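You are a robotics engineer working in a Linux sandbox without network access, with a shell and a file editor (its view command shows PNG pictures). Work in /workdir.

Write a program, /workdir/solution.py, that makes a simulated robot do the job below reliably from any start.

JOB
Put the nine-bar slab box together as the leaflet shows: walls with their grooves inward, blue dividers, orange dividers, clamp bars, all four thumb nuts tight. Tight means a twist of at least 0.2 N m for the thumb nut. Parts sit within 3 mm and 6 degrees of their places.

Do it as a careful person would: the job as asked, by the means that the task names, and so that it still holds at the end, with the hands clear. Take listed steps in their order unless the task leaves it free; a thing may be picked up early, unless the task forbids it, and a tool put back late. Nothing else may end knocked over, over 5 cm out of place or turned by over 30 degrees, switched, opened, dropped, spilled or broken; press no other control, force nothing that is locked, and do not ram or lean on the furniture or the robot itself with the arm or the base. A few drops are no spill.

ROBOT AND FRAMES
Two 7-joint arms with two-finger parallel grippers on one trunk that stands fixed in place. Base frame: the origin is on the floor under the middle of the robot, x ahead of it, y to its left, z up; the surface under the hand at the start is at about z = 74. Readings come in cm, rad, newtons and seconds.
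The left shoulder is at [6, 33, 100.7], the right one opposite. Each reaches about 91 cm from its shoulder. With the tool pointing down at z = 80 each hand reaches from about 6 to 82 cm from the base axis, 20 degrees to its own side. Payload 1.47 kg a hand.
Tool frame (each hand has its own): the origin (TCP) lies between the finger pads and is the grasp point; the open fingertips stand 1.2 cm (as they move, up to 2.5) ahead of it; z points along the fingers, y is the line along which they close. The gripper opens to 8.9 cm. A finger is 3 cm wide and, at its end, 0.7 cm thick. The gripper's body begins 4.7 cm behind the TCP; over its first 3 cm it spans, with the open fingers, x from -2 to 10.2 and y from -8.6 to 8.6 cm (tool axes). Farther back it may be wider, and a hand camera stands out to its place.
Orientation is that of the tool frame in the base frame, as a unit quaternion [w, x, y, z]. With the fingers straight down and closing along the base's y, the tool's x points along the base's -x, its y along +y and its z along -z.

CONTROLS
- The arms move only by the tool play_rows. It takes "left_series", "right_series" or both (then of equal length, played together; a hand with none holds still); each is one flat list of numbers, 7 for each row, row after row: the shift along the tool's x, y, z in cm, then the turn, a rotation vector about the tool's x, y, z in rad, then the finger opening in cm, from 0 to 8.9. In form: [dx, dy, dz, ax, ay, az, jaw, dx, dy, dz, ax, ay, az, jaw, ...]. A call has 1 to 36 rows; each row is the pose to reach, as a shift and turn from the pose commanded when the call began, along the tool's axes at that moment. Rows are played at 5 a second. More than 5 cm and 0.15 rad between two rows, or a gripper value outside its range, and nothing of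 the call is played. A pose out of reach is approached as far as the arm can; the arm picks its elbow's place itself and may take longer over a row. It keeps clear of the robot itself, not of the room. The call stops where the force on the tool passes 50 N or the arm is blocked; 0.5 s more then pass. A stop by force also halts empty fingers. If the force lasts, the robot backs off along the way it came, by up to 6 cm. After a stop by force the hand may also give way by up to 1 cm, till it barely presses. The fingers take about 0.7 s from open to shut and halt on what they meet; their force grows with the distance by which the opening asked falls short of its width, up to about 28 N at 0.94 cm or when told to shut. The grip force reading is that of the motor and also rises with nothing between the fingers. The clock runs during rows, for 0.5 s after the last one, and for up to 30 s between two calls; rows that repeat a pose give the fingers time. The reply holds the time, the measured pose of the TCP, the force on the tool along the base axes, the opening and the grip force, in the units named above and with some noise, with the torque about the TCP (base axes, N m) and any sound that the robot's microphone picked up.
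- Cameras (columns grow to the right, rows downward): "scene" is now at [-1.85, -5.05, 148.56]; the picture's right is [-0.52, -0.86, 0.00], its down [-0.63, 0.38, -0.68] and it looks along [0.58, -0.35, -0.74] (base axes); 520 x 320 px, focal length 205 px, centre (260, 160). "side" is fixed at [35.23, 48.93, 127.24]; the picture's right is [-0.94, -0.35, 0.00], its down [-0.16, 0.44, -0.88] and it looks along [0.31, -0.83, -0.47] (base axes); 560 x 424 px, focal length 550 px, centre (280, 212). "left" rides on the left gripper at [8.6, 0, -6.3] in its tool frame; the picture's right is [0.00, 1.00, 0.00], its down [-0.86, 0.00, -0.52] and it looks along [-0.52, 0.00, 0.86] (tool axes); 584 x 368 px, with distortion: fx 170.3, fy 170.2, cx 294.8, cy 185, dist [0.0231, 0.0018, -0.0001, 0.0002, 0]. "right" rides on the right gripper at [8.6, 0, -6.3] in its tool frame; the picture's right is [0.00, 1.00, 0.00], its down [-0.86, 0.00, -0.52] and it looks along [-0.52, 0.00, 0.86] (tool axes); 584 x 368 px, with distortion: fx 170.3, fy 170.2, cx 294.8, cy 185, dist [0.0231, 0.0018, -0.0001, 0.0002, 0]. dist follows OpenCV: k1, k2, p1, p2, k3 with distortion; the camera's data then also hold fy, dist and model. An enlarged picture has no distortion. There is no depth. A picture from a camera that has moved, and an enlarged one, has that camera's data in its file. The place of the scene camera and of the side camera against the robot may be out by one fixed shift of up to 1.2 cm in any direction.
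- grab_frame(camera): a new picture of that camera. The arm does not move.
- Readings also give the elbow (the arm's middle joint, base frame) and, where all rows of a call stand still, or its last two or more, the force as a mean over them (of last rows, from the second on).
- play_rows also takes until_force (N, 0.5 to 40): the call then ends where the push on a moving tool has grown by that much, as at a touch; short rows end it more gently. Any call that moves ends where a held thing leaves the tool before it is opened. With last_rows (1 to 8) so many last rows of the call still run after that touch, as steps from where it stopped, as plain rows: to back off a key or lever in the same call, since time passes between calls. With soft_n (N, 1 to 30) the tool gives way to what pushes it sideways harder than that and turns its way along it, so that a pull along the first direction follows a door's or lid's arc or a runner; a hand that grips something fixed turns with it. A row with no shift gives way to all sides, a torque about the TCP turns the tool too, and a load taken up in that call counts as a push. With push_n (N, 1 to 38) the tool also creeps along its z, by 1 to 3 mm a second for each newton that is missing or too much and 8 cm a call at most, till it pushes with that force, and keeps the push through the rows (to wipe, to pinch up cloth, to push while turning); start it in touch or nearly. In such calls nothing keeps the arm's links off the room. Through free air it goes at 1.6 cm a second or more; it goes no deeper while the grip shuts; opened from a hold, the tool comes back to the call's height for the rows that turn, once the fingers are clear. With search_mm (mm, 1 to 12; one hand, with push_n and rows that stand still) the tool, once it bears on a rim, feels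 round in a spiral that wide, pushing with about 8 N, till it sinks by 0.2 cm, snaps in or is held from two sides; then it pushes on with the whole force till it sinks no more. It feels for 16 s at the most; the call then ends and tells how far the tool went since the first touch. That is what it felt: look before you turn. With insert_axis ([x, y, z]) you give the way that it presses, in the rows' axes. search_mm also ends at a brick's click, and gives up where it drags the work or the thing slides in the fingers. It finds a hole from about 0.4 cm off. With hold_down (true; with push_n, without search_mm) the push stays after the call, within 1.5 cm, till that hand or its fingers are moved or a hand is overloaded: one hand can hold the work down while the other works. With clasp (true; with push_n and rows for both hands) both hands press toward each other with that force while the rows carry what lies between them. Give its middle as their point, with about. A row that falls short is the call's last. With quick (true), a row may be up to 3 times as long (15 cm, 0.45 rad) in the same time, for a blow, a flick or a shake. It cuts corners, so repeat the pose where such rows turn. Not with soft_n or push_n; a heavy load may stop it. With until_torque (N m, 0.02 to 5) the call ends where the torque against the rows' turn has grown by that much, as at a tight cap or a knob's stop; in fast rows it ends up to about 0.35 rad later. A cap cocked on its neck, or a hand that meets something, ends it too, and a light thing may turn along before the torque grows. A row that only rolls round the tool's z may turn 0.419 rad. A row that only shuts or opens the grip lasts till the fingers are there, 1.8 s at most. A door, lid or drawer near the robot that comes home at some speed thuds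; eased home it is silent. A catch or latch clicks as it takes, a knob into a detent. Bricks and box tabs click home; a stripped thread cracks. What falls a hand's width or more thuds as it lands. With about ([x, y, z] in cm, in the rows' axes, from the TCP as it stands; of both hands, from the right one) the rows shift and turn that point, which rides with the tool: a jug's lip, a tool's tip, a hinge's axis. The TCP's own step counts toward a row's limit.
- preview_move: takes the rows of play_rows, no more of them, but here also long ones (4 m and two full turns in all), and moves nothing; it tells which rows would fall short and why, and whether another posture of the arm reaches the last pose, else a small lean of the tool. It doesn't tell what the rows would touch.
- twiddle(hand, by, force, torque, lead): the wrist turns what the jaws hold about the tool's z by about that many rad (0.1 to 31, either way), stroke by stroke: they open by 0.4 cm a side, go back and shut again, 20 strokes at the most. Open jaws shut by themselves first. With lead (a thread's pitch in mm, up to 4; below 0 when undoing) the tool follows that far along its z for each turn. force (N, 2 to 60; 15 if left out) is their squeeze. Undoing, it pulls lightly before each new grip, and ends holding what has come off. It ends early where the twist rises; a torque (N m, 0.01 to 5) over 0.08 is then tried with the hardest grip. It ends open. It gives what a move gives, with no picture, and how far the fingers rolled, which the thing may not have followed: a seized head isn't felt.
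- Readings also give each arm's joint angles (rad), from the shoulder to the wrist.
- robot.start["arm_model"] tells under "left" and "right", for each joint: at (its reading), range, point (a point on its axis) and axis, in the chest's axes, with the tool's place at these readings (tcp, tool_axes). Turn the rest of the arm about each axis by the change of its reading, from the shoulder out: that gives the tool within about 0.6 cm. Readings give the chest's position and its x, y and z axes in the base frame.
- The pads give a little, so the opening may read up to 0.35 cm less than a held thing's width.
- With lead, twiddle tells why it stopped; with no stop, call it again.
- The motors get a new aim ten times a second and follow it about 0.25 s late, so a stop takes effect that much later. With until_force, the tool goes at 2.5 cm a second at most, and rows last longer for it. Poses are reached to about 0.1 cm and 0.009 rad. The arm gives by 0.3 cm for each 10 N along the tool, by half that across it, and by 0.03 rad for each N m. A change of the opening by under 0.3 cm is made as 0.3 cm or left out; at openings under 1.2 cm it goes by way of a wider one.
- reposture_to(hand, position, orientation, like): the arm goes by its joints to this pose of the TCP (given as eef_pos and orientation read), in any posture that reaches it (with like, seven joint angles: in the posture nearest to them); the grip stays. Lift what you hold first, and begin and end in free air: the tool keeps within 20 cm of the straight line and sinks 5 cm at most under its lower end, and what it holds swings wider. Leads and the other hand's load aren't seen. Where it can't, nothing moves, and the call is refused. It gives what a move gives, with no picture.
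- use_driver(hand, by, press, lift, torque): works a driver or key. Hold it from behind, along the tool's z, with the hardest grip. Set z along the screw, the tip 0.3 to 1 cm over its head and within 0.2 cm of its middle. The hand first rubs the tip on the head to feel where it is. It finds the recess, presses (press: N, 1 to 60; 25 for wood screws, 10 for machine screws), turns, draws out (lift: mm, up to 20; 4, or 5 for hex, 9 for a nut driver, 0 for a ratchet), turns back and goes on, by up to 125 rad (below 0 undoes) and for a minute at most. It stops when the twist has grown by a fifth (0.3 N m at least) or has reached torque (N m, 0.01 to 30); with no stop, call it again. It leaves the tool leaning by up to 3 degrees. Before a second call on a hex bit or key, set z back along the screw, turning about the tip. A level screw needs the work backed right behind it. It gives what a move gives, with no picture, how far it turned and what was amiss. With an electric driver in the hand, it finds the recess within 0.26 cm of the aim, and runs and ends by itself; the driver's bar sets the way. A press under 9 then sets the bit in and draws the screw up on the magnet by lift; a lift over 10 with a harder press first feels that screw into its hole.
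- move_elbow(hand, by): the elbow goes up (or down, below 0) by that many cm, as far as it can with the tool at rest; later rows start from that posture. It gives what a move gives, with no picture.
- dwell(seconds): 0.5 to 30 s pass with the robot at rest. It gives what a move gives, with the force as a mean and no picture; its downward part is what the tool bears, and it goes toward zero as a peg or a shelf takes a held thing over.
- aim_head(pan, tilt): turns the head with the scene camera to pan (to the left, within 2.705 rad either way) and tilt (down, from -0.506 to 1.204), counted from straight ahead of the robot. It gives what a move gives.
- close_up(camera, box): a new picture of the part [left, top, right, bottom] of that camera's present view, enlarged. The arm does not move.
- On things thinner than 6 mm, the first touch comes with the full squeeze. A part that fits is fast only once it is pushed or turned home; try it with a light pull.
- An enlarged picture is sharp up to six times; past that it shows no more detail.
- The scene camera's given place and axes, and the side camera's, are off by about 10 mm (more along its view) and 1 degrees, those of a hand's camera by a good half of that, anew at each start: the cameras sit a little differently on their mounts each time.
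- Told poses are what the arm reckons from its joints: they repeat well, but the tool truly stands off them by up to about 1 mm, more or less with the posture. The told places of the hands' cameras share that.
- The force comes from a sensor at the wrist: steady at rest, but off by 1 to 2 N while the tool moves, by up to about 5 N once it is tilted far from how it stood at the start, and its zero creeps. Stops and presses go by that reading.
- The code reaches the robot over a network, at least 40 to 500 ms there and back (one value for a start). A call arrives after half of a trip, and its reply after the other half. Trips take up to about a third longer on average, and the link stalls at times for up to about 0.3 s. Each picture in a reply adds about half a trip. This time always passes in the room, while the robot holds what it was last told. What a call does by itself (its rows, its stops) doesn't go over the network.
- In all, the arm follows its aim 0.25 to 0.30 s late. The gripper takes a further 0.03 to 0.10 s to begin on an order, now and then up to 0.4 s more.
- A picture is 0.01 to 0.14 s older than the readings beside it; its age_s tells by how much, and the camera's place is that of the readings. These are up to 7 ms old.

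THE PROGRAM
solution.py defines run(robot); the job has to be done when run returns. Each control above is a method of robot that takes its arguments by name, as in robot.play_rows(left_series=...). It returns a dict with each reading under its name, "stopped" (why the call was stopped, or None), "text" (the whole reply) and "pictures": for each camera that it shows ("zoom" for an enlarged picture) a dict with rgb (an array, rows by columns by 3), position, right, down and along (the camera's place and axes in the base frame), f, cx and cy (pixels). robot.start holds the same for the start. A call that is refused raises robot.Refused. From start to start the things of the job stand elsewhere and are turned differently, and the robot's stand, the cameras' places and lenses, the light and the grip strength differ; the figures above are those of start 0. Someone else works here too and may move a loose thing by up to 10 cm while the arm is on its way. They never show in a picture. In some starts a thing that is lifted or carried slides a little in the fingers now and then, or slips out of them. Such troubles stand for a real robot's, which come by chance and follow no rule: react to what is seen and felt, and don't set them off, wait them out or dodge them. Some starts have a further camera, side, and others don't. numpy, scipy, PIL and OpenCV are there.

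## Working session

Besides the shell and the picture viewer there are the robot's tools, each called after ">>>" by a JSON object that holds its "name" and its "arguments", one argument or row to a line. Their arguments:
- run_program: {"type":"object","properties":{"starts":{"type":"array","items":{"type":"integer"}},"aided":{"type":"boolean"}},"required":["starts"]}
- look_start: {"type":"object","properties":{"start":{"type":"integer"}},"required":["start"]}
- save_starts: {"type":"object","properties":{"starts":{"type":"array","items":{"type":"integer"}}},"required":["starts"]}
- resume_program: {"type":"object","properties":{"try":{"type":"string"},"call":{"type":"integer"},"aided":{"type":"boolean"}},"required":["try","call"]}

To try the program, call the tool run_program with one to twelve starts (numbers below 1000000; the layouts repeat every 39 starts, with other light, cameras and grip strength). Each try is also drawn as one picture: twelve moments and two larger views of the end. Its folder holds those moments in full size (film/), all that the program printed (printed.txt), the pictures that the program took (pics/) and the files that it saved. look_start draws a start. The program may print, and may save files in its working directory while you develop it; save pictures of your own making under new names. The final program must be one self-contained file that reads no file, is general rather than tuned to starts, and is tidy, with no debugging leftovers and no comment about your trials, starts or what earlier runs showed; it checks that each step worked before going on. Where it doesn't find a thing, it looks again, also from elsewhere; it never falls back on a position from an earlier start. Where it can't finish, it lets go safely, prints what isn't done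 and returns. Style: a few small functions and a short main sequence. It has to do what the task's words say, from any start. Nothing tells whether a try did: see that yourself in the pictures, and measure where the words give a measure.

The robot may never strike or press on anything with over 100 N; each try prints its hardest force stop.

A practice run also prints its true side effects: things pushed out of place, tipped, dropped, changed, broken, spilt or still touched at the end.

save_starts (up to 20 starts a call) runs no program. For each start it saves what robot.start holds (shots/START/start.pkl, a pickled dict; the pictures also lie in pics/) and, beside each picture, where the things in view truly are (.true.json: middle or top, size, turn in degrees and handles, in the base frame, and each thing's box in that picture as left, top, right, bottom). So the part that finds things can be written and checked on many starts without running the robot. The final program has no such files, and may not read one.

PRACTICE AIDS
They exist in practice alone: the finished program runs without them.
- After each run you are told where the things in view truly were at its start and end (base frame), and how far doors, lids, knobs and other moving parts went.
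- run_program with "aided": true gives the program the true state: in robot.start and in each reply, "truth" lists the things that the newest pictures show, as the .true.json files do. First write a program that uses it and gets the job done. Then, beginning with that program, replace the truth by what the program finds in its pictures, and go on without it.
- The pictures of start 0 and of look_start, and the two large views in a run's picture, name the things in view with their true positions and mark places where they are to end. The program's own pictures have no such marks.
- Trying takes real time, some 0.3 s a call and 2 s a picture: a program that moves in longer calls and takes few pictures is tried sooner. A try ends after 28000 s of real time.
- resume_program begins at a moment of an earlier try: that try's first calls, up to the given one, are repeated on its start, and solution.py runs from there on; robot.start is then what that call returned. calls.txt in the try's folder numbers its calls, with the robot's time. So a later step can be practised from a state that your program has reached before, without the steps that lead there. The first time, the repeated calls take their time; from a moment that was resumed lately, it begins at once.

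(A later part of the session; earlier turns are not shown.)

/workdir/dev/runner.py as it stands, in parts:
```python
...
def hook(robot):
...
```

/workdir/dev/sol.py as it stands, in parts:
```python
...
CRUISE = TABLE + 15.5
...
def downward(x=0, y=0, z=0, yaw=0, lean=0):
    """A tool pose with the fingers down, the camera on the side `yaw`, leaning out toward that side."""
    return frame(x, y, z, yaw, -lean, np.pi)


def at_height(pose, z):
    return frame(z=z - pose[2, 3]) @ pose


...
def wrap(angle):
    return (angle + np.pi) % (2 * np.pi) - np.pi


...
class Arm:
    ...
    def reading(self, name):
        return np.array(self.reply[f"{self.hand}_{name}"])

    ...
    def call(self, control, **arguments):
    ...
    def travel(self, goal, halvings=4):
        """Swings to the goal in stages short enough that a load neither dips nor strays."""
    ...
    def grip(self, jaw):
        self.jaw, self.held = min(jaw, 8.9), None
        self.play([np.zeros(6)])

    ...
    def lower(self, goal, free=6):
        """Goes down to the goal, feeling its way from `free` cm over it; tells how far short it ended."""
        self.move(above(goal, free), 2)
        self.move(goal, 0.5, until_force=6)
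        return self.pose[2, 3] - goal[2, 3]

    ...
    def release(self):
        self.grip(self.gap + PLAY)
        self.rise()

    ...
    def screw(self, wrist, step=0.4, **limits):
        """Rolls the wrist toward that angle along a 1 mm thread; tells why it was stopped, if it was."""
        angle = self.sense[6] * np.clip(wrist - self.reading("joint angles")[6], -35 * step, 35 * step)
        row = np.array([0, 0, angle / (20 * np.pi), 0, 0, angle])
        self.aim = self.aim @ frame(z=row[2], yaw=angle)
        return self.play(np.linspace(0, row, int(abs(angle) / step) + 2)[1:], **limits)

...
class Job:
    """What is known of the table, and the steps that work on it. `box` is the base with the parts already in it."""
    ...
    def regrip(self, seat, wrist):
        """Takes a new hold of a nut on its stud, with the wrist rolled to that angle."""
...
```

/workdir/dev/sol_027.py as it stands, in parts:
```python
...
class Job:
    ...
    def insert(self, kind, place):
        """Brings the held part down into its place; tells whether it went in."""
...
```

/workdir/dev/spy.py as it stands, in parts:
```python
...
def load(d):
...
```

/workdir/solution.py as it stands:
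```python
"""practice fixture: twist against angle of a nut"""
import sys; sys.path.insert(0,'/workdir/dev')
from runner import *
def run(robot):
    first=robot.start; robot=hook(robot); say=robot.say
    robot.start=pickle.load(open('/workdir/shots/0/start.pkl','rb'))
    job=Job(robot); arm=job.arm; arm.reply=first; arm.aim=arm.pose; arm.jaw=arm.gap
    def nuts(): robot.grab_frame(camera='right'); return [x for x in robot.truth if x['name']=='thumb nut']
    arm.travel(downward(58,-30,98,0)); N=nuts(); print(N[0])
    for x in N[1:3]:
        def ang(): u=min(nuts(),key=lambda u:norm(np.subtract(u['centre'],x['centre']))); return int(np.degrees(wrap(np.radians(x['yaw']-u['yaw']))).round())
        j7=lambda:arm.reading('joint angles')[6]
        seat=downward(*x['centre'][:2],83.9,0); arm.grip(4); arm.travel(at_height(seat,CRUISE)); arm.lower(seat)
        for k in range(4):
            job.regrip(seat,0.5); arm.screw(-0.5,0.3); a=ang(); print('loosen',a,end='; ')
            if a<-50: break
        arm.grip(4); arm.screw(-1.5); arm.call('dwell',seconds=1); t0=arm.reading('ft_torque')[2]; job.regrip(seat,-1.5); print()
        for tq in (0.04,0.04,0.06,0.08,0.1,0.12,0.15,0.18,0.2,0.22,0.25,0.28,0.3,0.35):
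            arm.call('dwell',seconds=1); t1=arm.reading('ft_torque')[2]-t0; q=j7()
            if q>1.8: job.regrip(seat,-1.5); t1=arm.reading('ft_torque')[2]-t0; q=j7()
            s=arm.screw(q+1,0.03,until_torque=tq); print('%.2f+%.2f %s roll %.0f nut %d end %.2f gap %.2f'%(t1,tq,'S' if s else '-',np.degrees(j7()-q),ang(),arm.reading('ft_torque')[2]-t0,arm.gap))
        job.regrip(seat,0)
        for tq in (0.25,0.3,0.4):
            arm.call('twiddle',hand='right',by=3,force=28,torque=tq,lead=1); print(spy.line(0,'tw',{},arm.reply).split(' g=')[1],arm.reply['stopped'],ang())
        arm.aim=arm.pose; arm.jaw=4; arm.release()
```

>>> {"name": "resume_program", "arguments": {
  "try": "037_start74",
  "call": 958,
  "aided": true
}}

```text
start 74: the program ran to its end; ended at 1819 s after 156 calls; force stops 0; side effects: none; picture: runs/045_start74/film.png
truly, at the start (base frame, cm): slab box base middle [71.4, -28.4, 78.1], turned -90.0 degrees; long wall middle [68.9, -11.7, 77.1], turned 0.0 degrees; long wall middle [68.9, -45.1, 77.1], turned -180.0 degrees; short wall middle [68.9, -7.4, 77.1], turned 0.0 degrees; short wall middle [68.9, -49.4, 77.1], turned -180.0 degrees; blue divider middle [68.9, -3.4, 77.1], turned 0.0 degrees; blue divider middle [68.9, -53.4, 77.1], turned -180.0 degrees; orange divider middle [68.9, 0.1, 77.1], turned 0.0 degrees; orange divider middle [68.9, -56.9, 77.1], turned -180.0 degrees; clamp bar middle [45.6, -18.9, 74.5], turned 165.0 degrees; clamp bar middle [46.9, -38.1, 74.5], turned 115.0 degrees; thumb nut middle [50.3, -2.2, 74.6], turned -72.0 degrees; thumb nut middle [44.1, 1.9, 74.6], turned -132.0 degrees; thumb nut middle [73.7, -65.5, 74.6], turned -11.0 degrees; thumb nut middle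 [57.8, -39.5, 74.6], turned -31.0 degrees; green soap strip middle [54.9, 9.8, 74.7], turned 0.0 degrees
truly, at the end (base frame, cm): slab box base middle [64.8, -28.5, 78.1], turned -90.0 degrees; long wall middle [72.6, -28.5, 77.7], turned -90.0 degrees; long wall middle [56.9, -28.5, 77.7], turned 90.0 degrees; short wall middle [64.8, -18.6, 77.7], turned 0.0 degrees; short wall middle [64.9, -38.5, 77.7], turned -180.0 degrees; blue divider middle [67.3, -28.5, 77.7], turned 90.0 degrees; blue divider middle [62.4, -28.5, 77.7], turned -90.0 degrees; orange divider middle [64.9, -31.7, 77.7], turned 0.0 degrees; orange divider middle [64.8, -25.4, 77.7], turned -180.0 degrees; clamp bar middle [56.4, -28.5, 80.7], turned -90.0 degrees; clamp bar middle [73.4, -28.5, 80.7], turned -90.0 degrees; thumb nut middle [73.3, -39.1, 81.8], turned -112.0 degrees; thumb nut middle [56.2, -17.9, 81.8], turned -174.0 degrees; thumb nut middle [56.3, -39.1, 81.8], turned -12.0 degrees; thumb nut middle [73.2, -17.9, 81.8], turned -8.0 degrees; green soap strip middle [54.9, 40.3, 74.7], turned -1.0 degrees
{'name': 'thumb nut', 'centre': [73.3, -39.1, 81.8], 'size': [2.6, 2.6, 1.2], 'yaw': -112.0, 'tilt': 0, 'foot_top_z': [81.2, 82.4]}
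loosen -27; loosen -80; 
0.01+0.04 S roll 48 nut -27 end -0.04 gap 2.61
0.02+0.04 S roll 1 nut -26 end 0.01 gap 2.61
0.01+0.06 S roll 2 nut -24 end -0.07 gap 2.61
0.06+0.08 S roll 2 nut -22 end 0.02 gap 2.61
0.01+0.10 S roll 2 nut -19 end -0.10 gap 2.61
0.08+0.12 S roll 3 nut -16 end -0.05 gap 2.61
-0.05+0.15 S roll 3 nut -13 end -0.13 gap 2.61
0.08+0.18 S roll 2 nut -11 end -0.10 gap 2.61
-0.01+0.20 S roll 1 nut -10 end -0.13 gap 2.57
0.04+0.22 S roll 1 nut -9 end -0.13 gap 2.61
0.00+0.25 S roll 20 nut -9 end -0.03 gap 2.51
-0.04+0.28 S roll 6 nut -5 end -0.02 gap 2.57
0.04+0.30 S roll 29 nut -4 end -0.01 gap 2.57
0.02+0.35 - roll 51 nut -2 end 0.19 gap 2.51
3.83 fingers rolled: 3.002 | strokes: 3 None -1
3.83 fingers rolled: 0.017 | strokes: 2 | stopped: the twist at the wrist rose to the torque asked for the twist at the wrist rose to the torque asked for -1
3.89 fingers rolled: 3.002 | strokes: 3 None 0
loosen -46; loosen -98; 
0.01+0.04 - roll 51 nut -40 end 0.01 gap 2.61
0.00+0.04 S roll 18 nut -21 end -0.04 gap 2.61
-0.02+0.06 S roll 4 nut -17 end -0.06 gap 2.61
-0.04+0.08 S roll 1 nut -16 end 0.02 gap 2.61
0.11+0.10 S roll 6 nut -9 end -0.04 gap 2.61
0.06+0.12 S roll 1 nut -7 end -0.13 gap 2.61
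-0.03+0.15 S roll 1 nut -6 end -0.11 gap 2.61
0.02+0.18 S roll 0 nut -4 end -0.10 gap 2.57
0.02+0.20 S roll 0 nut -3 end -0.10 gap 2.57
0.04+0.22 S roll 1 nut -2 end -0.04 gap 2.57
-0.05+0.25 S roll 0 nut -2 end -0.07 gap 2.57
-0.04+0.28 S roll 1 nut -2 end -0.11 gap 2.57
-0.09+0.30 S roll 24 nut 0 end -0.08 gap 2.51
0.06+0.35 S roll 3 nut 1 end -0.03 gap 2.57
3.93 fingers rolled: 0.367 | strokes: 2 | stopped: the twist at the wrist rose to the torque asked for the twist at the wrist rose to the torque asked for 2
3.83 fingers rolled: 3.002 | strokes: 5 None 3
3.89 fingers rolled: 3.002 | strokes: 3 None 4
```

>>> {"name": "resume_program", "arguments": {
  "try": "037_start71",
  "call": 980,
  "aided": true
}}

```text
start 71: the program ran to its end; ended at 1939 s after 160 calls; force stops 0; side effects: none; picture: runs/046_start71/film.png
truly, at the start (base frame, cm): slab box base middle [70.6, -27.3, 78.1], turned -89.0 degrees; long wall middle [68.9, -11.7, 77.1], turned 0.0 degrees; long wall middle [68.9, -45.1, 77.1], turned -180.0 degrees; short wall middle [68.9, -7.4, 77.1], turned 0.0 degrees; short wall middle [68.9, -49.4, 77.1], turned -180.0 degrees; blue divider middle [68.9, -3.4, 77.1], turned 0.0 degrees; blue divider middle [68.9, -53.4, 77.1], turned -180.0 degrees; orange divider middle [68.9, 0.1, 77.1], turned 0.0 degrees; orange divider middle [68.9, -56.9, 77.1], turned -180.0 degrees; clamp bar middle [54.8, -32.2, 74.5], turned -88.0 degrees; clamp bar middle [59.7, 4.3, 74.5], turned 172.0 degrees; thumb nut middle [40.9, -19.7, 74.6], turned 130.0 degrees; thumb nut middle [47.6, -25.6, 74.6], turned 106.0 degrees; thumb nut middle [54.0, -47.4, 74.6], turned 136.0 degrees; thumb nut middle [48.3, -52.9, 74.6],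 turned -92.0 degrees; green soap strip middle [54.9, 40.3, 74.7], turned -1.0 degrees
truly, at the end (base frame, cm): slab box base middle [63.9, -27.2, 78.1], turned -90.0 degrees; long wall middle [71.7, -27.1, 77.7], turned -90.0 degrees; long wall middle [56.0, -27.2, 77.7], turned 90.0 degrees; short wall middle [63.9, -17.3, 77.7], turned 0.0 degrees; short wall middle [64.0, -37.1, 77.7], turned -180.0 degrees; blue divider middle [66.4, -27.2, 77.7], turned 90.0 degrees; blue divider middle [61.6, -27.2, 77.7], turned -90.0 degrees; orange divider middle [64.0, -30.3, 77.7], turned 0.0 degrees; orange divider middle [63.9, -24.0, 77.7], turned -180.0 degrees; clamp bar middle [55.5, -27.4, 80.7], turned 90.0 degrees; clamp bar middle [72.3, -27.2, 80.7], turned -90.0 degrees; thumb nut middle [72.4, -37.8, 81.8], turned 98.0 degrees; thumb nut middle [55.4, -37.9, 81.8], turned 6.0 degrees; thumb nut middle [72.4, -16.6, 81.8], turned 154.0 degrees; thumb nut middle [55.4, -16.7, 81.8], turned -57.0 degrees; slab box leaflet middle [92.6, -24.5, 87.3], turned -88.0 degrees
{'name': 'thumb nut', 'centre': [72.6, -37.8, 81.8], 'size': [2.6, 2.6, 1.2], 'yaw': 98.0, 'tilt': 0, 'foot_top_z': [81.2, 82.4]}
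loosen -30; loosen -82; 
0.00+0.04 - roll 52 nut -25 end 0.03 gap 2.59
0.02+0.04 S roll 4 nut -20 end -0.05 gap 2.59
0.01+0.06 S roll 2 nut -17 end -0.04 gap 2.59
0.00+0.08 S roll 1 nut -16 end -0.06 gap 2.59
-0.03+0.10 S roll 1 nut -13 end -0.08 gap 2.59
0.03+0.12 S roll 1 nut -11 end -0.07 gap 2.56
-0.02+0.15 S roll 26 nut -4 end -0.12 gap 2.52
-0.05+0.18 S roll 1 nut -4 end -0.12 gap 2.52
0.01+0.20 S roll 1 nut -3 end -0.14 gap 2.52
-0.03+0.22 S roll 1 nut -3 end -0.12 gap 2.52
-0.01+0.25 S roll 1 nut -2 end -0.10 gap 2.52
0.00+0.28 S roll 2 nut -1 end -0.06 gap 2.52
0.01+0.30 - roll 51 nut 0 end 0.12 gap 2.52
0.04+0.35 - roll 52 nut 1 end 0.01 gap 2.56
3.89 fingers rolled: 3.002 | strokes: 3 None 1
3.92 fingers rolled: 3.002 | strokes: 4 None 2
3.89 fingers rolled: 3.002 | strokes: 3 None 3
loosen -36; loosen -90; 
-0.01+0.04 - roll 54 nut -34 end 0.01 gap 2.59
0.00+0.04 S roll 15 nut -18 end -0.02 gap 2.59
-0.03+0.06 S roll 3 nut -15 end -0.02 gap 2.59
0.01+0.08 S roll 2 nut -15 end 0.04 gap 2.56
0.00+0.10 S roll 11 nut -10 end -0.09 gap 2.52
-0.05+0.12 S roll 1 nut -9 end -0.10 gap 2.52
-0.03+0.15 S roll 2 nut -8 end -0.10 gap 2.52
-0.06+0.18 S roll 3 nut -5 end -0.15 gap 2.52
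-0.09+0.20 S roll 3 nut -3 end -0.08 gap 2.52
0.05+0.22 S roll 1 nut -1 end -0.15 gap 2.52
-0.07+0.25 - roll 54 nut 2 end 0.04 gap 2.56
-0.12+0.28 S roll 8 nut 2 end -0.02 gap 2.52
0.03+0.30 - roll 55 nut 3 end 0.12 gap 2.52
-0.02+0.35 - roll 52 nut 4 end 0.06 gap 2.56
3.96 fingers rolled: 0.279 | strokes: 2 | stopped: the twist at the wrist rose to the torque asked for the twist at the wrist rose to the torque asked for 4
3.89 fingers rolled: 3.002 | strokes: 3 None 5
3.92 fingers rolled: 3.002 | strokes: 3 None 5
```

```bash
cd /workdir/dev; cat > res4.py <<'E'
"""practice fixture: twist against angle of a nut"""
import sys; sys.path.insert(0,'/workdir/dev')
from runner import *
def run(robot):
    first=robot.start; robot=hook(robot); say=robot.say
    robot.start=pickle.load(open('/workdir/shots/0/start.pkl','rb'))
    job=Job(robot); arm=job.arm; arm.reply=first; arm.aim=arm.pose; arm.jaw=arm.gap
    def nuts(): robot.grab_frame(camera='right'); return [x for x in robot.truth if x['name']=='thumb nut']
    arm.travel(downward(58,-30,98,0)); N=nuts()
    for x,step in zip(N,(0.4,0.15,0.06,0.015)):
        def ang(): u=min(nuts(),key=lambda u:norm(np.subtract(u['centre'],x['centre']))); return int(np.degrees(wrap(np.radians(x['yaw']-u['yaw']))).round())
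        j7=lambda:arm.reading('joint angles')[6]
        seat=downward(*x['centre'][:2],83.9,0); arm.grip(4); arm.travel(at_height(seat,CRUISE)); arm.lower(seat)
        print('step',step,end=': ')
        for k in range(4):
            job.regrip(seat,-1); s=arm.screw(1,step,until_torque=0.6); print(ang(),'S' if s else '',end='; ')
        print()
        if step<0.1:
            for k in range(6):
                job.regrip(seat,0.3); arm.screw(-0.3,0.3); a=ang(); print('loosen',a,end='; ')
                if a<-30: break
            arm.grip(4); arm.screw(-0.5); arm.call('dwell',seconds=1); t0=arm.reading('ft_torque')[2]; job.regrip(seat,-0.5)
            if a<-34: arm.screw(j7()+np.radians(-32-a),0.05)
            for k in range(24):
                arm.screw(j7()+0.03,0.01); print('%d:%.2f'%(ang(),arm.reading('ft_torque')[2]-t0),end=' ')
            print()
        arm.release()
E
cp res4.py ../solution.py
```

```text
(no output)
```

>>> {"name": "resume_program", "arguments": {
  "try": "037_start74",
  "call": 958,
  "aided": true
}}

```text
start 74: the program ran to its end; ended at 1820 s after 257 calls; force stops 0; side effects: none; picture: runs/047_start74/film.png
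truly, at the start (base frame, cm): slab box base middle [71.4, -28.4, 78.1], turned -90.0 degrees; long wall middle [68.9, -11.7, 77.1], turned 0.0 degrees; long wall middle [68.9, -45.1, 77.1], turned -180.0 degrees; short wall middle [68.9, -7.4, 77.1], turned 0.0 degrees; short wall middle [68.9, -49.4, 77.1], turned -180.0 degrees; blue divider middle [68.9, -3.4, 77.1], turned 0.0 degrees; blue divider middle [68.9, -53.4, 77.1], turned -180.0 degrees; orange divider middle [68.9, 0.1, 77.1], turned 0.0 degrees; orange divider middle [68.9, -56.9, 77.1], turned -180.0 degrees; clamp bar middle [45.6, -18.9, 74.5], turned 165.0 degrees; clamp bar middle [46.9, -38.1, 74.5], turned 115.0 degrees; thumb nut middle [50.3, -2.2, 74.6], turned -72.0 degrees; thumb nut middle [44.1, 1.9, 74.6], turned -132.0 degrees; thumb nut middle [73.7, -65.5, 74.6], turned -11.0 degrees; thumb nut middle [57.8, -39.5, 74.6], turned -31.0 degrees; green soap strip middle [54.9, 9.8, 74.7], turned 0.0 degrees
truly, at the end (base frame, cm): slab box base middle [64.8, -28.5, 78.1], turned -90.0 degrees; long wall middle [72.6, -28.6, 77.7], turned -90.0 degrees; long wall middle [57.0, -28.5, 77.7], turned 90.0 degrees; short wall middle [64.9, -18.7, 77.7], turned 0.0 degrees; short wall middle [64.8, -38.5, 77.7], turned 180.0 degrees; blue divider middle [67.3, -28.6, 77.7], turned 90.0 degrees; blue divider middle [62.5, -28.6, 77.7], turned -90.0 degrees; orange divider middle [64.9, -31.7, 77.7], turned 0.0 degrees; orange divider middle [64.9, -25.4, 77.7], turned 180.0 degrees; clamp bar middle [56.4, -28.5, 80.7], turned -90.0 degrees; clamp bar middle [73.4, -28.6, 80.7], turned -90.0 degrees; thumb nut middle [73.3, -39.1, 81.8], turned -118.0 degrees; thumb nut middle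 [56.3, -17.9, 81.8], turned -177.0 degrees; thumb nut middle [56.3, -39.1, 81.8], turned -4.0 degrees; thumb nut middle [73.3, -17.9, 81.8], turned -3.0 degrees; slab box leaflet middle [92.8, -27.2, 87.3], turned -92.0 degrees
step 0.4: 6 ; 6 ; 6 ; 6 ; 
step 0.15: 1 ; 1 ; 1 ; 2 ; 
step 0.06: 2 ; 4 ; 4 ; 6 ; 
loosen -3; loosen -33; -31:0.01 -30:0.03 -28:0.03 -26:0.02 -25:0.02 -23:0.01 -21:0.02 -19:-0.06 -18:0.04 -16:0.05 -15:0.02 -13:0.02 -11:0.11 -10:-0.03 -8:0.19 -6:0.16 -5:0.22 -5:0.15 -4:0.20 -4:0.19 -4:0.14 -4:0.14 -4:0.12 -4:0.10 
step 0.015: 3 ; 4 ; 5 ; 7 ; 
loosen -10; loosen -42; -30:0.02 -28:0.01 -26:0.02 -25:0.03 -23:0.02 -21:0.02 -19:-0.02 -18:0.04 -16:0.05 -15:0.03 -13:0.02 -11:0.06 -10:0.14 -8:0.15 -7:0.08 -6:0.09 -6:0.14 -6:0.13 -6:0.02 -6:0.09 -6:0.03 -6:0.02 -6:0.15 -5:0.15
```

>>> {"name": "resume_program", "arguments": {
  "try": "037_start71",
  "call": 980,
  "aided": true
}}

```text
start 71: the program ran to its end; ended at 1965 s after 307 calls; force stops 0; side effects: none; picture: runs/048_start71/film.png
truly, at the start (base frame, cm): slab box base middle [70.6, -27.3, 78.1], turned -89.0 degrees; long wall middle [68.9, -11.7, 77.1], turned 0.0 degrees; long wall middle [68.9, -45.1, 77.1], turned -180.0 degrees; short wall middle [68.9, -7.4, 77.1], turned 0.0 degrees; short wall middle [68.9, -49.4, 77.1], turned -180.0 degrees; blue divider middle [68.9, -3.4, 77.1], turned 0.0 degrees; blue divider middle [68.9, -53.4, 77.1], turned -180.0 degrees; orange divider middle [68.9, 0.1, 77.1], turned 0.0 degrees; orange divider middle [68.9, -56.9, 77.1], turned -180.0 degrees; clamp bar middle [54.8, -32.2, 74.5], turned -88.0 degrees; clamp bar middle [59.7, 4.3, 74.5], turned 172.0 degrees; thumb nut middle [40.9, -19.7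, 74.6], turned 130.0 degrees; thumb nut middle [47.6, -25.6, 74.6], turned 106.0 degrees; thumb nut middle [54.0, -47.4, 74.6], turned 136.0 degrees; thumb nut middle [48.3, -52.9, 74.6], turned -92.0 degrees; green soap strip middle [54.9, 40.3, 74.7], turned -1.0 degrees
truly, at the end (base frame, cm): slab box base middle [63.9, -27.3, 78.1], turned -90.0 degrees; long wall middle [71.8, -27.2, 77.7], turned -90.0 degrees; long wall middle [56.1, -27.3, 77.7], turned 90.0 degrees; short wall middle [63.9, -17.4, 77.7], turned 0.0 degrees; short wall middle [64.0, -37.2, 77.7], turned -180.0 degrees; blue divider middle [66.4, -27.2, 77.7], turned 90.0 degrees; blue divider middle [61.6, -27.2, 77.7], turned -90.0 degrees; orange divider middle [64.0, -30.3, 77.7], turned 0.0 degrees; orange divider middle [64.0, -24.1, 77.7], turned -180.0 degrees; clamp bar middle [55.5, -27.3, 80.7], turned 90.0 degrees; clamp bar middle [72.3, -27.3, 80.7], turned -90.0 degrees; thumb nut middle [72.4, -37.9, 81.8], turned 97.0 degrees; thumb nut middle [55.4, -37.9, 81.8], turned 6.0 degrees; thumb nut middle [72.4, -16.7, 81.8], turned 153.0 degrees; thumb nut middle [55.4, -16.7, 81.8], turned -61.0 degrees; green soap strip middle [54.9, 9.8, 74.7], turned 0.0 degrees
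step 0.4: 0 ; 0 ; 0 ; 1 ; 
step 0.15: 1 ; 1 ; 1 ; 2 ; 
step 0.06: 1 ; 2 ; 3 ; 6 ; 
loosen 6; loosen 6; loosen 5; loosen 5; loosen 4; loosen 4; 4:0.08 4:0.01 4:0.08 4:0.07 4:0.05 4:0.01 4:0.07 4:0.08 4:0.16 4:0.22 5:0.18 5:0.22 5:0.18 5:0.15 5:0.17 5:0.12 6:0.15 6:0.12 6:0.12 6:0.10 6:0.06 6:0.05 6:0.09 6:0.00 
step 0.015: 1 ; 2 ; 2 ; 3 ; 
loosen 3; loosen 3; loosen 3; loosen 3; loosen 3; loosen 3; 3:0.10 3:0.07 3:0.06 3:0.00 3:0.01 3:-0.05 3:0.05 3:0.12 3:0.16 3:0.26 3:0.23 4:0.21 4:0.11 4:0.12 4:0.15 4:0.09 4:0.13 4:0.10 4:0.10 4:0.09 4:0.03 4:0.07 4:0.04 4:0.01
```

```bash
cd /workdir; ls; ls dev; wc -l dev/sol.py; sed -n 1,340p dev/sol.py
```

```text
dev
pics
runs
shots
solution.py
start0
__pycache__
an1.py
an2.py
an3.py
an4.py
base1.py
d.py
data.py
dr.py
drops1.py
drops2.py
e1.py
e2.py
e3.py
e4.py
e5.py
ed.py
es
ev
fallen.pkl
kin.py
lg
lib0.py
mont.py
mounts.pkl
nuts1.py
pic.py
res.py
res2.py
res3.py
res4.py
runner.py
short.py
sol.py
sol_018.py
sol_020.py
sol_023.py
sol_025.py
sol_027.py
sol_028.py
sol_034.py
sol_037.py
sol_039.py
sol_log.py
spy.py
stub.py
t1.py
t10.py
t11.py
t12.py
t13.py
t14.py
t15.py
t16.py
t17.py
t18.py
t19.py
t2.py
t20.py
t21.py
t22.py
t23.py
t24.py
t25.py
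t26.py
t3.py
t4.py
t5.py
t6.py
t7.py
t8.py
t9.py
truths.py
v.py
vt.py
988 dev/sol.py
"""Puts the nine-bar slab box together. Lengths are in cm; poses are 4 x 4 matrices in the base frame."""
from contextlib import suppress
from itertools import combinations, islice, product

import cv2
import numpy as np
from numpy.linalg import inv, norm
from scipy.ndimage import center_of_mass, maximum_filter
from scipy.optimize import least_squares
from scipy.spatial.transform import Rotation

TABLE = 74.0
CRUISE = TABLE + 15.5
CELL = 0.2
PLAY = 1.4
TIP = 2.4
SEEN = 0.38
SURVEY = [(46, -14, -1), (61, -10, -1), (64, -50, -1), (48, -48, -1), (48, -48, 1), (64, -50, 1), (61, -10, 1), (46, -14, 1)]
NUDGES = [(0, 0, 0, 0)] + [size * sign * np.array(way) for size in (0.18, 0.36)
                           for way in ((0, 1, 0, 0), (1, 0, 0, 0), (0, 0, 0, 0.1)) for sign in (1, -1)]
QUARTER = np.pi / 2
CORNERS = [(1, -1), (1, 1), (-1, -1), (-1, 1)]


class Stuck(Exception):
    """A step could not be done."""


class Lost(Exception):
    """A part is gone from its spot or from the fingers; carries the pose where it last was."""


# ---------------------------------------------------------------- geometry

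def frame(x=0, y=0, z=0, yaw=0, pitch=0, roll=0):
    pose = np.eye(4)
    pose[:3, :3] = Rotation.from_euler("ZYX", [yaw, pitch, roll]).as_matrix()
    pose[:3, 3] = x, y, z
    return pose


def from_axes(axes, origin):
    return np.vstack([np.transpose([*axes, origin]), [0, 0, 0, 1]])


def coords(pose):
    return np.r_[pose[:3, 3], np.arctan2([pose[1, 0], -pose[2, 0], pose[2, 1]], [pose[0, 0], norm(pose[:2, 0]), pose[2, 2]])]


def downward(x=0, y=0, z=0, yaw=0, lean=0):
    """A tool pose with the fingers down, the camera on the side `yaw`, leaning out toward that side."""
    return frame(x, y, z, yaw, -lean, np.pi)


def at_height(pose, z):
    return frame(z=z - pose[2, 3]) @ pose


def above(tool, height):
    """The tool pose that much higher, reached in the plane of the fingers."""
    up = np.eye(3)[2] - tool[2, 1] * tool[:3, 1]
    return frame(*height * up / up[2]) @ tool


def apply(pose, points):
    return np.asarray(points) @ pose[:3, :3].T + pose[:3, 3]


def wrap(angle):
    return (angle + np.pi) % (2 * np.pi) - np.pi


def level_grid(x0, x1, y0, y1, z, step):
    return np.stack(np.broadcast_arrays(np.arange(x0, x1, step)[:, None], np.arange(y0, y1, step), z), -1)


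def as_blocks(rows):
    """Rows (x0, x1, y0, y1, z0, z1) as an array of lower and upper bounds."""
    return np.sort(np.reshape([row[:6] for row in rows], (-1, 3, 2)))


def hidden(eye, points, pose, blocks):
    """Which points the blocks at that pose hide from the eye."""
    eye, points = apply(inv(pose), eye), apply(inv(pose), points)
    reach = (blocks - eye[:, None]) / (points - eye + 1e-9)[:, None, :, None]
    enter, leave = reach.min(3).max(2), reach.max(3).min(2)
    return ((enter < leave) & (enter < 0.985) & (leave > 0)).any(1)


def distances(points, blocks):
    return norm(points[:, None] - points[:, None].clip(blocks[..., 0], blocks[..., 1]), axis=2)


def clearance(points, pose, blocks):
    """Each point's distance from the blocks at that pose."""
    return distances(apply(inv(pose), points), blocks).min(1)


def gripper_blocks(gap):
    half = gap / 2 + 0.03
    return as_blocks([(x0, x1, side * y0, side * y1, z0, z1) for side in (1, -1) for x0, x1, y0, y1, z0, z1 in (
        (-1.1, 1.1, half, half + 0.8, -2, 2.6 - 0.016 * gap ** 2), (-1.6, 1.6, half, half + 1.7, -2.2, 0.5),
        (-1.6, 1.9, half / 2 + 0.3, half + 2.8, -4.7, -2.2), (-4, 3.9, 0, 6.5, -12, -4.7))])


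def hand_room(obstacles, tool, gap):
    """How far the hand keeps from the obstacles; below zero if it would be in the table."""
    blocks = np.vstack([gripper_blocks(gap), as_blocks([(3.9, 10.2, -3, 3, -10, -4.7)])])
    lowest = (blocks * tool[2, :3, None]).min(2).sum(1).min() + tool[2, 3]
    return clearance(obstacles, tool, blocks).min() if lowest > TABLE - 0.35 else -0.2


# ---------------------------------------------------------------- the parts

def block_edges(block):
    """The twelve edges of a block, each as a row of points."""
    (x0, x1), (y0, y1), (z0, z1) = as_blocks([block])[0]
    bottom, top = ([(x0 + dx, y0 + dy, z), (x1 - dx, y0 + dy, z), (x1 - dx, y1 - dy, z), (x0 + dx, y1 - dy, z)]
                   for dx, dy, z in ((0, 0, z0), (*block[6:], z1)))
    ends = [(ring[k - 1], ring[k]) for ring in (bottom, top) for k in range(4)] + [(p, (*p[:2], z1 - 0.4)) for p in bottom]
    return [np.linspace(a, b, int(2 * norm(np.subtract(a, b))) + 3) for a, b in ends]


class Kind:
    """A part's shape about its middle, its tint against the table, and how far the fingertips go down its sides.

    A block is (x0, x1, y0, y1, z0, z1, chamfer in x, chamfer in y); a circle on the top and bottom is (x, radius)."""

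    def __init__(self, name, blocks, tint=None, bite=0.0, circles=(), symmetry=2):
        self.name, self.blocks, self.tint, self.bite = name, as_blocks(blocks), tint, bite
        self.half, self.round = self.blocks[..., 1].max(0), symmetry > 2
        self.turns = [frame(yaw=2 * np.pi * k / symmetry) for k in range(symmetry)]
        lines = [line for block in blocks for line in block_edges(block) if not self.round]
        for (x, radius), z in product(circles, self.blocks[0, 2]):
            turn = np.linspace(0, 2 * np.pi, int(9 + 20 * radius))
            lines.append(radius * np.c_[np.cos(turn), np.sin(turn), 0 * turn] + [x, 0, z])
        strokes = np.concatenate([np.stack([line[:-1], line[1:]], 1) for line in lines])
        self.strokes = strokes[(distances(strokes.mean(1), self.blocks) < 0.12).sum(1) == 1]


class Thing:
    def __init__(self, kind, pose):
        self.kind, self.pose, self.drags = kind, pose, 0

    @property
    def points(self):
        return apply(self.pose, self.kind.strokes.mean(1))

    @property
    def askew(self):
        return self.pose[2, 2] < 1 - 1e-9

    def width(self, tool):
        return 2 * self.kind.half[1 + (abs(tool[:, 1] @ self.pose[:, 2]) > 0.7)]

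    def holds(self):
        """Poses for the fingertips on each side that faces up, each with a cost that is least for the middle of the top."""
        kind, half = self.kind, self.kind.half
        turns, offsets = (np.arange(24) / 12, [0]) if kind.round else ((0, 1), np.arange(-6, 7, 1.5))
        for side, turn, offset, bite in product(range(4), turns, offsets, {kind.bite, min(kind.bite, 1.4)}):
            facing = self.pose @ frame(offset, roll=side * QUARTER)
            if facing[2, 2] > 0.55:
                tips = facing @ downward(z=-half[1] if side % 2 else half[2] - bite, yaw=turn * np.pi)
                yield tips, 2 * bool(side or offset) + 0.15 * abs(offset) + 2 * (kind.bite - bite) - facing[2, 2]


def wall(name, half, groove):
    panels = ((0.48 - half, -groove - 0.2), (0.2 - groove, groove - 0.2), (groove + 0.2, half - 0.48))
    blocks = [(-half, half, 0, 0.6, -2.5, 2.5, 0, 0.1)] + [(*span, -0.6, 0, -2.5, 2.5, 0.19, 0) for span in panels]
    return Kind(name, blocks, (0, 0.5, 0.5), 2.7, symmetry=1)


def divider(name, half, slot, side, tint):
    """A divider with two slots in its upper (side 1) or lower (side -1) half."""
    tongues = ((-half, -slot - 0.2), (0.2 - slot, slot - 0.2), (slot + 0.2, half))
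    blocks = [(-half, half, -0.15, 0.15, 0, -2.45 * side, 0, 0.06)] + [(*span, -0.15, 0.15, 0, 2.45 * side, 0.1, 0.06) for span in tongues]
    return Kind(name, blocks[::-side], tint, 2.7)


BASE = Kind("base", [(-11.7, 11.7, -9.6, 9.6, -0.6, 0.6, 0, 0)]
            + [(9.3 * i, 11.5 * i, 7.2 * j, 9.4 * j, 0.6, 5.6, 0, 0) for i, j in CORNERS], (-2, 0, 1.5))
LONG, SHORT = wall("long wall", 9.75, 3.15), wall("short wall", 7.65, 2.45)
BLUE = divider("blue divider", 9.8, 3.15, 1, (-0.5, 0, 0.5))
ORANGE = divider("orange divider", 7.7, 2.45, -1, (0.6, 0, -0.4))
BAR = Kind("clamp bar", [(-11.7, 11.7, -1.1, 1.1, -0.5, 0.5, 0, 0)], (-0.5, -0.5, 0), 0.75, [(10.6, 0.4), (-10.6, 0.4)])
NUT = Kind("thumb nut", [(-1.3, 1.3, -1.3, 1.3, -0.6, 0.6, 0, 0)], (0.64, 0.34, -0.98), 0.95, [(0, 1.25), (0, 0.33)], 24)
RACK = Kind("rack", [(4.35 * side, 5.95 * side, -10.1, 4.9, 0, 2.2, 0, 0) for side in (1, -1)]
            + [(-4.35, 4.35, y, y + 1, 0, 0.6, 0, 0) for y in (-10.1, 3.9)])

RACKED = {BLUE: 0, ORANGE: 3.5, SHORT: -4, LONG: -8.3}
LEAFLET = [(LONG, frame(0, 7.8, 3.1)), (LONG, frame(0, -7.8, 3.1, np.pi)),
           *[(SHORT, frame(9.9 * side, 0, 3.1, -QUARTER * side)) for side in (1, -1)],
           *[(BLUE, frame(0, 2.45 * side, 3.05)) for side in (1, -1)],
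           *[(ORANGE, frame(3.15 * side, 0, 3.05, QUARTER)) for side in (1, -1)],
           *[(BAR, frame(0, 8.5 * side, 6.1)) for side in (-1, 1)],
           *[(NUT, frame(10.6 * i, 8.5 * j, 7.2)) for i, j in CORNERS]]


# ---------------------------------------------------------------- seeing

class View:
    """A hand camera's picture, with the tool pose it was taken from and the (pose, blocks) that stood before the lens."""

    def __init__(self, picture, tool, mount, screens):
        self.image = np.float32(picture["rgb"])
        self.focal = picture["f"], picture.get("fy", picture["f"])
        self.centre = picture["cx"] - 0.5, picture["cy"] - 0.5
        self.dist = picture.get("dist", [0] * 4)[:4]
        self.tool, self.mount, self.screens = tool, mount, screens

    @property
    def pose(self):
        return self.tool @ self.mount

    def project(self, points):
        local = apply(inv(self.pose), points)
        flat = local[..., :2] / np.maximum(local[..., 2:], 0.1)
        k1, k2, p1, p2 = self.dist
        r2 = (flat ** 2).sum(-1, keepdims=True)
        return (flat * (1 + r2 * (k1 + r2 * k2) + 2 * flat @ [[p2], [p1]]) + r2 * [p2, p1]) * self.focal + self.centre

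    def sees(self, points, things=()):
        pixels = self.project(points)
        seen = np.all((pixels > 3) & (pixels < np.array(self.image.shape[1::-1]) - 4), -1)
        for pose, blocks in self.screens + [(thing.pose, thing.kind.blocks) for thing in things]:
            seen[seen] = ~hidden(self.pose[:3, 3], points[seen], pose, blocks)
        return seen

    def sample(self, pixels):
        return cv2.remap(self.image, np.float32(pixels), None, cv2.INTER_CUBIC, borderMode=cv2.BORDER_REPLICATE)

    def plan(self, grid, things=()):
        """The picture laid flat on a level grid of points, and where that is valid."""
        coarse = grid[::4, ::4]
        rays = coarse - self.pose[:3, 3]
        valid = self.sees(coarse, things) & (norm(rays[..., :2], axis=2) < -1.5 * rays[..., 2])
        return self.sample(self.project(grid)).clip(0), cv2.resize(np.float32(valid), grid.shape[1::-1]) > 0.99


def grain_matches(views, search):
    """Pairs of (tool pose, camera ray) that show the same patch of the table's grain."""
    step, half = 0.15, 16
    grid, edge = level_grid(22, 86, -80, 20, TABLE, step), half + search
    plans = []
    for view in views:
        image, valid = view.plan(grid)
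        grey = np.log(image.mean(2) + 20)
        grain = np.tanh(8 * (cv2.GaussianBlur(grey, None, 1) - cv2.GaussianBlur(grey, None, 4)))
        plans.append((view, grain * valid, cv2.erode(np.uint8(valid), np.ones((2 * half, 2 * half)))))
    for (one, grain1, valid1), (two, grain2, valid2) in combinations(plans, 2):
        for i, j in 24 * np.argwhere((valid1 & valid2)[edge:-edge:24, edge:-edge:24]) + edge:
            score = cv2.matchTemplate(grain2[i - edge:i + edge, j - edge:j + edge],
                                      grain1[i - half:i + half, j - half:j + half], cv2.TM_CCOEFF_NORMED)
            if score.max() > 0.6:
                offset = step * (np.array(center_of_mass((score / score.max() - 0.75).clip(0))) - search)
                yield ((one.tool, two.tool),
                       (apply(inv(one.pose), grid[i, j]), apply(inv(two.pose), grid[i, j] + [*offset, 0])))


def calibrate(views):
    """Finds how the camera really sits on the hand, by making the table's grain agree between the views."""
    def misfit(error):
        poses = tools @ mount @ frame(*error)
        ways = np.einsum("...ij,...j", poses[..., :3, :3], rays)
        spots = poses[..., :2, 3] + ways[..., :2] * ((TABLE - poses[..., 2, 3]) / ways[..., 2])[..., None]
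        return (spots[:, 0] - spots[:, 1]).ravel()

    mount = views[0].mount
    for search in (30, 8, 3):
        matches = list(grain_matches(views, search))
        if len(matches) < 50:
            raise Stuck("the table's grain can't be made out")
        tools, rays = map(np.array, zip(*matches))
        mount[:] = mount @ frame(*least_squares(misfit, np.zeros(6), loss="cauchy", f_scale=0.02 * search, x_scale="jac").x)


def edge_support(view, strokes, anchor, slack):
    """A function that tells, for small steps of the anchor, how well each stroke lies on an edge of the picture."""
    ends, middle = view.project(strokes), strokes.mean(1)
    along = ends[:, 1] - ends[:, 0]
    normal = along[:, ::-1] * [1, -1] / norm(along, axis=1)[:, None]
    moved = [view.project(apply(anchor @ frame(*nudge) @ inv(anchor), middle)) for nudge in 1e-4 * np.eye(6)]
    slope = 3e4 * ((moved - view.project(middle)) * normal).sum(2).T  # in thirds of a pixel
    width = int(min(2.5 * norm(slope * slack, axis=1).max(), 200)) + 12
    across = ends[:, :1] + np.arange(-width - 3, width + 4)[:, None] / 3 * normal[:, None]
    profile = np.mean([view.sample(across + part * along[:, None]) for part in (0.2, 0.4, 0.6, 0.8)], 0)
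    rise = norm(profile[:, 6:] - profile[:, :-6], axis=2)
    contrast = (rise == maximum_filter(rise, (1, 7))) * rise / (0.12 * norm(profile[:, 3:-3], axis=2) + 7)
    support = np.log1p(5 * cv2.GaussianBlur(contrast ** 2, (19, 1), 2))
    return lambda steps: np.take_along_axis(support, np.int32(slope @ steps.T + width + 0.5).clip(0, 2 * width), 1)


def fit(views, things, slack, others=()):
    """Moves the things, as one body, onto their edges in the views; tells what share of the edges was found.

    The slack is how far each coordinate of the first thing may be off."""
    slack, total, dice = np.add(slack, 1e-9), np.zeros(6), np.random.default_rng(0)
    for spreads in ((1, 1, 0.7, 0.5, 0.3, 0.2), (0.2, 0.1, 0.05, 0.02)):
        anchor, step = things[0].pose, np.zeros(6)
        strokes = np.concatenate([apply(thing.pose, thing.kind.strokes) for thing in things])
        seen = [(view, strokes[view.sees(strokes.mean(1), {*things, *others})]) for view in views]
        supports = [edge_support(view, part, anchor, slack * spreads[0]) for view, part in seen if len(part) > 5]
        if not supports:
            return 0.0
        for spread in spreads:
            steps = np.vstack([step, step + spread * slack * dice.normal(size=(1200, 6))])
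            support = np.concatenate([each(steps) for each in supports])
            best = np.argmax(support.sum(0) - norm((total + steps) / slack, axis=1) ** 2)
            step = steps[best]
        total += step
        shift(things, anchor @ frame(*step))
    return 1 - np.exp(-support[:, best]).mean()


def shift(things, pose):
    """Gives the first thing this pose, and takes the others along."""
    change = pose @ inv(things[0].pose)
    for thing in things:
        thing.pose = change @ thing.pose


def mosaic(views, z, things=()):
    """A level grid of points, and its median colour in the views that see past the things, as a log ratio to the table's."""
    grid = level_grid(22, 98, -86, 22, z, CELL)
    plans = [np.ma.array(np.log(image + 15), mask=np.dstack([~valid] * 3)) for image, valid in (view.plan(grid, things) for view in views)]
    image = np.ma.median(np.ma.stack(plans), 0)
    return grid, np.float32((image - np.ma.median(image, (0, 1))).filled(0))


def candidates(views, kind, z, others):
    """The poses at that height where the mosaic looks most like the kind's top, each with its score."""
    top = kind.blocks[0, 2, 1]
    grid, image = mosaic(views, z + top, others if kind.round else ())
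    feature = image @ np.float32(kind.tint)
    if kind is NUT:
        off_hue = np.arctan2(image @ np.float32(np.cross(kind.tint, np.ones(3) / np.sqrt(3))), feature)
        feature *= np.exp(-(off_hue / 0.3) ** 2)
    size = CELL * int((norm(kind.half[:2]) + 2) / CELL)
    around, yaws = level_grid(-size, size + 0.01, -size, size + 0.01, 0, CELL), np.arange(1 if kind.round else 60) * np.pi / 60
    scores = []
```

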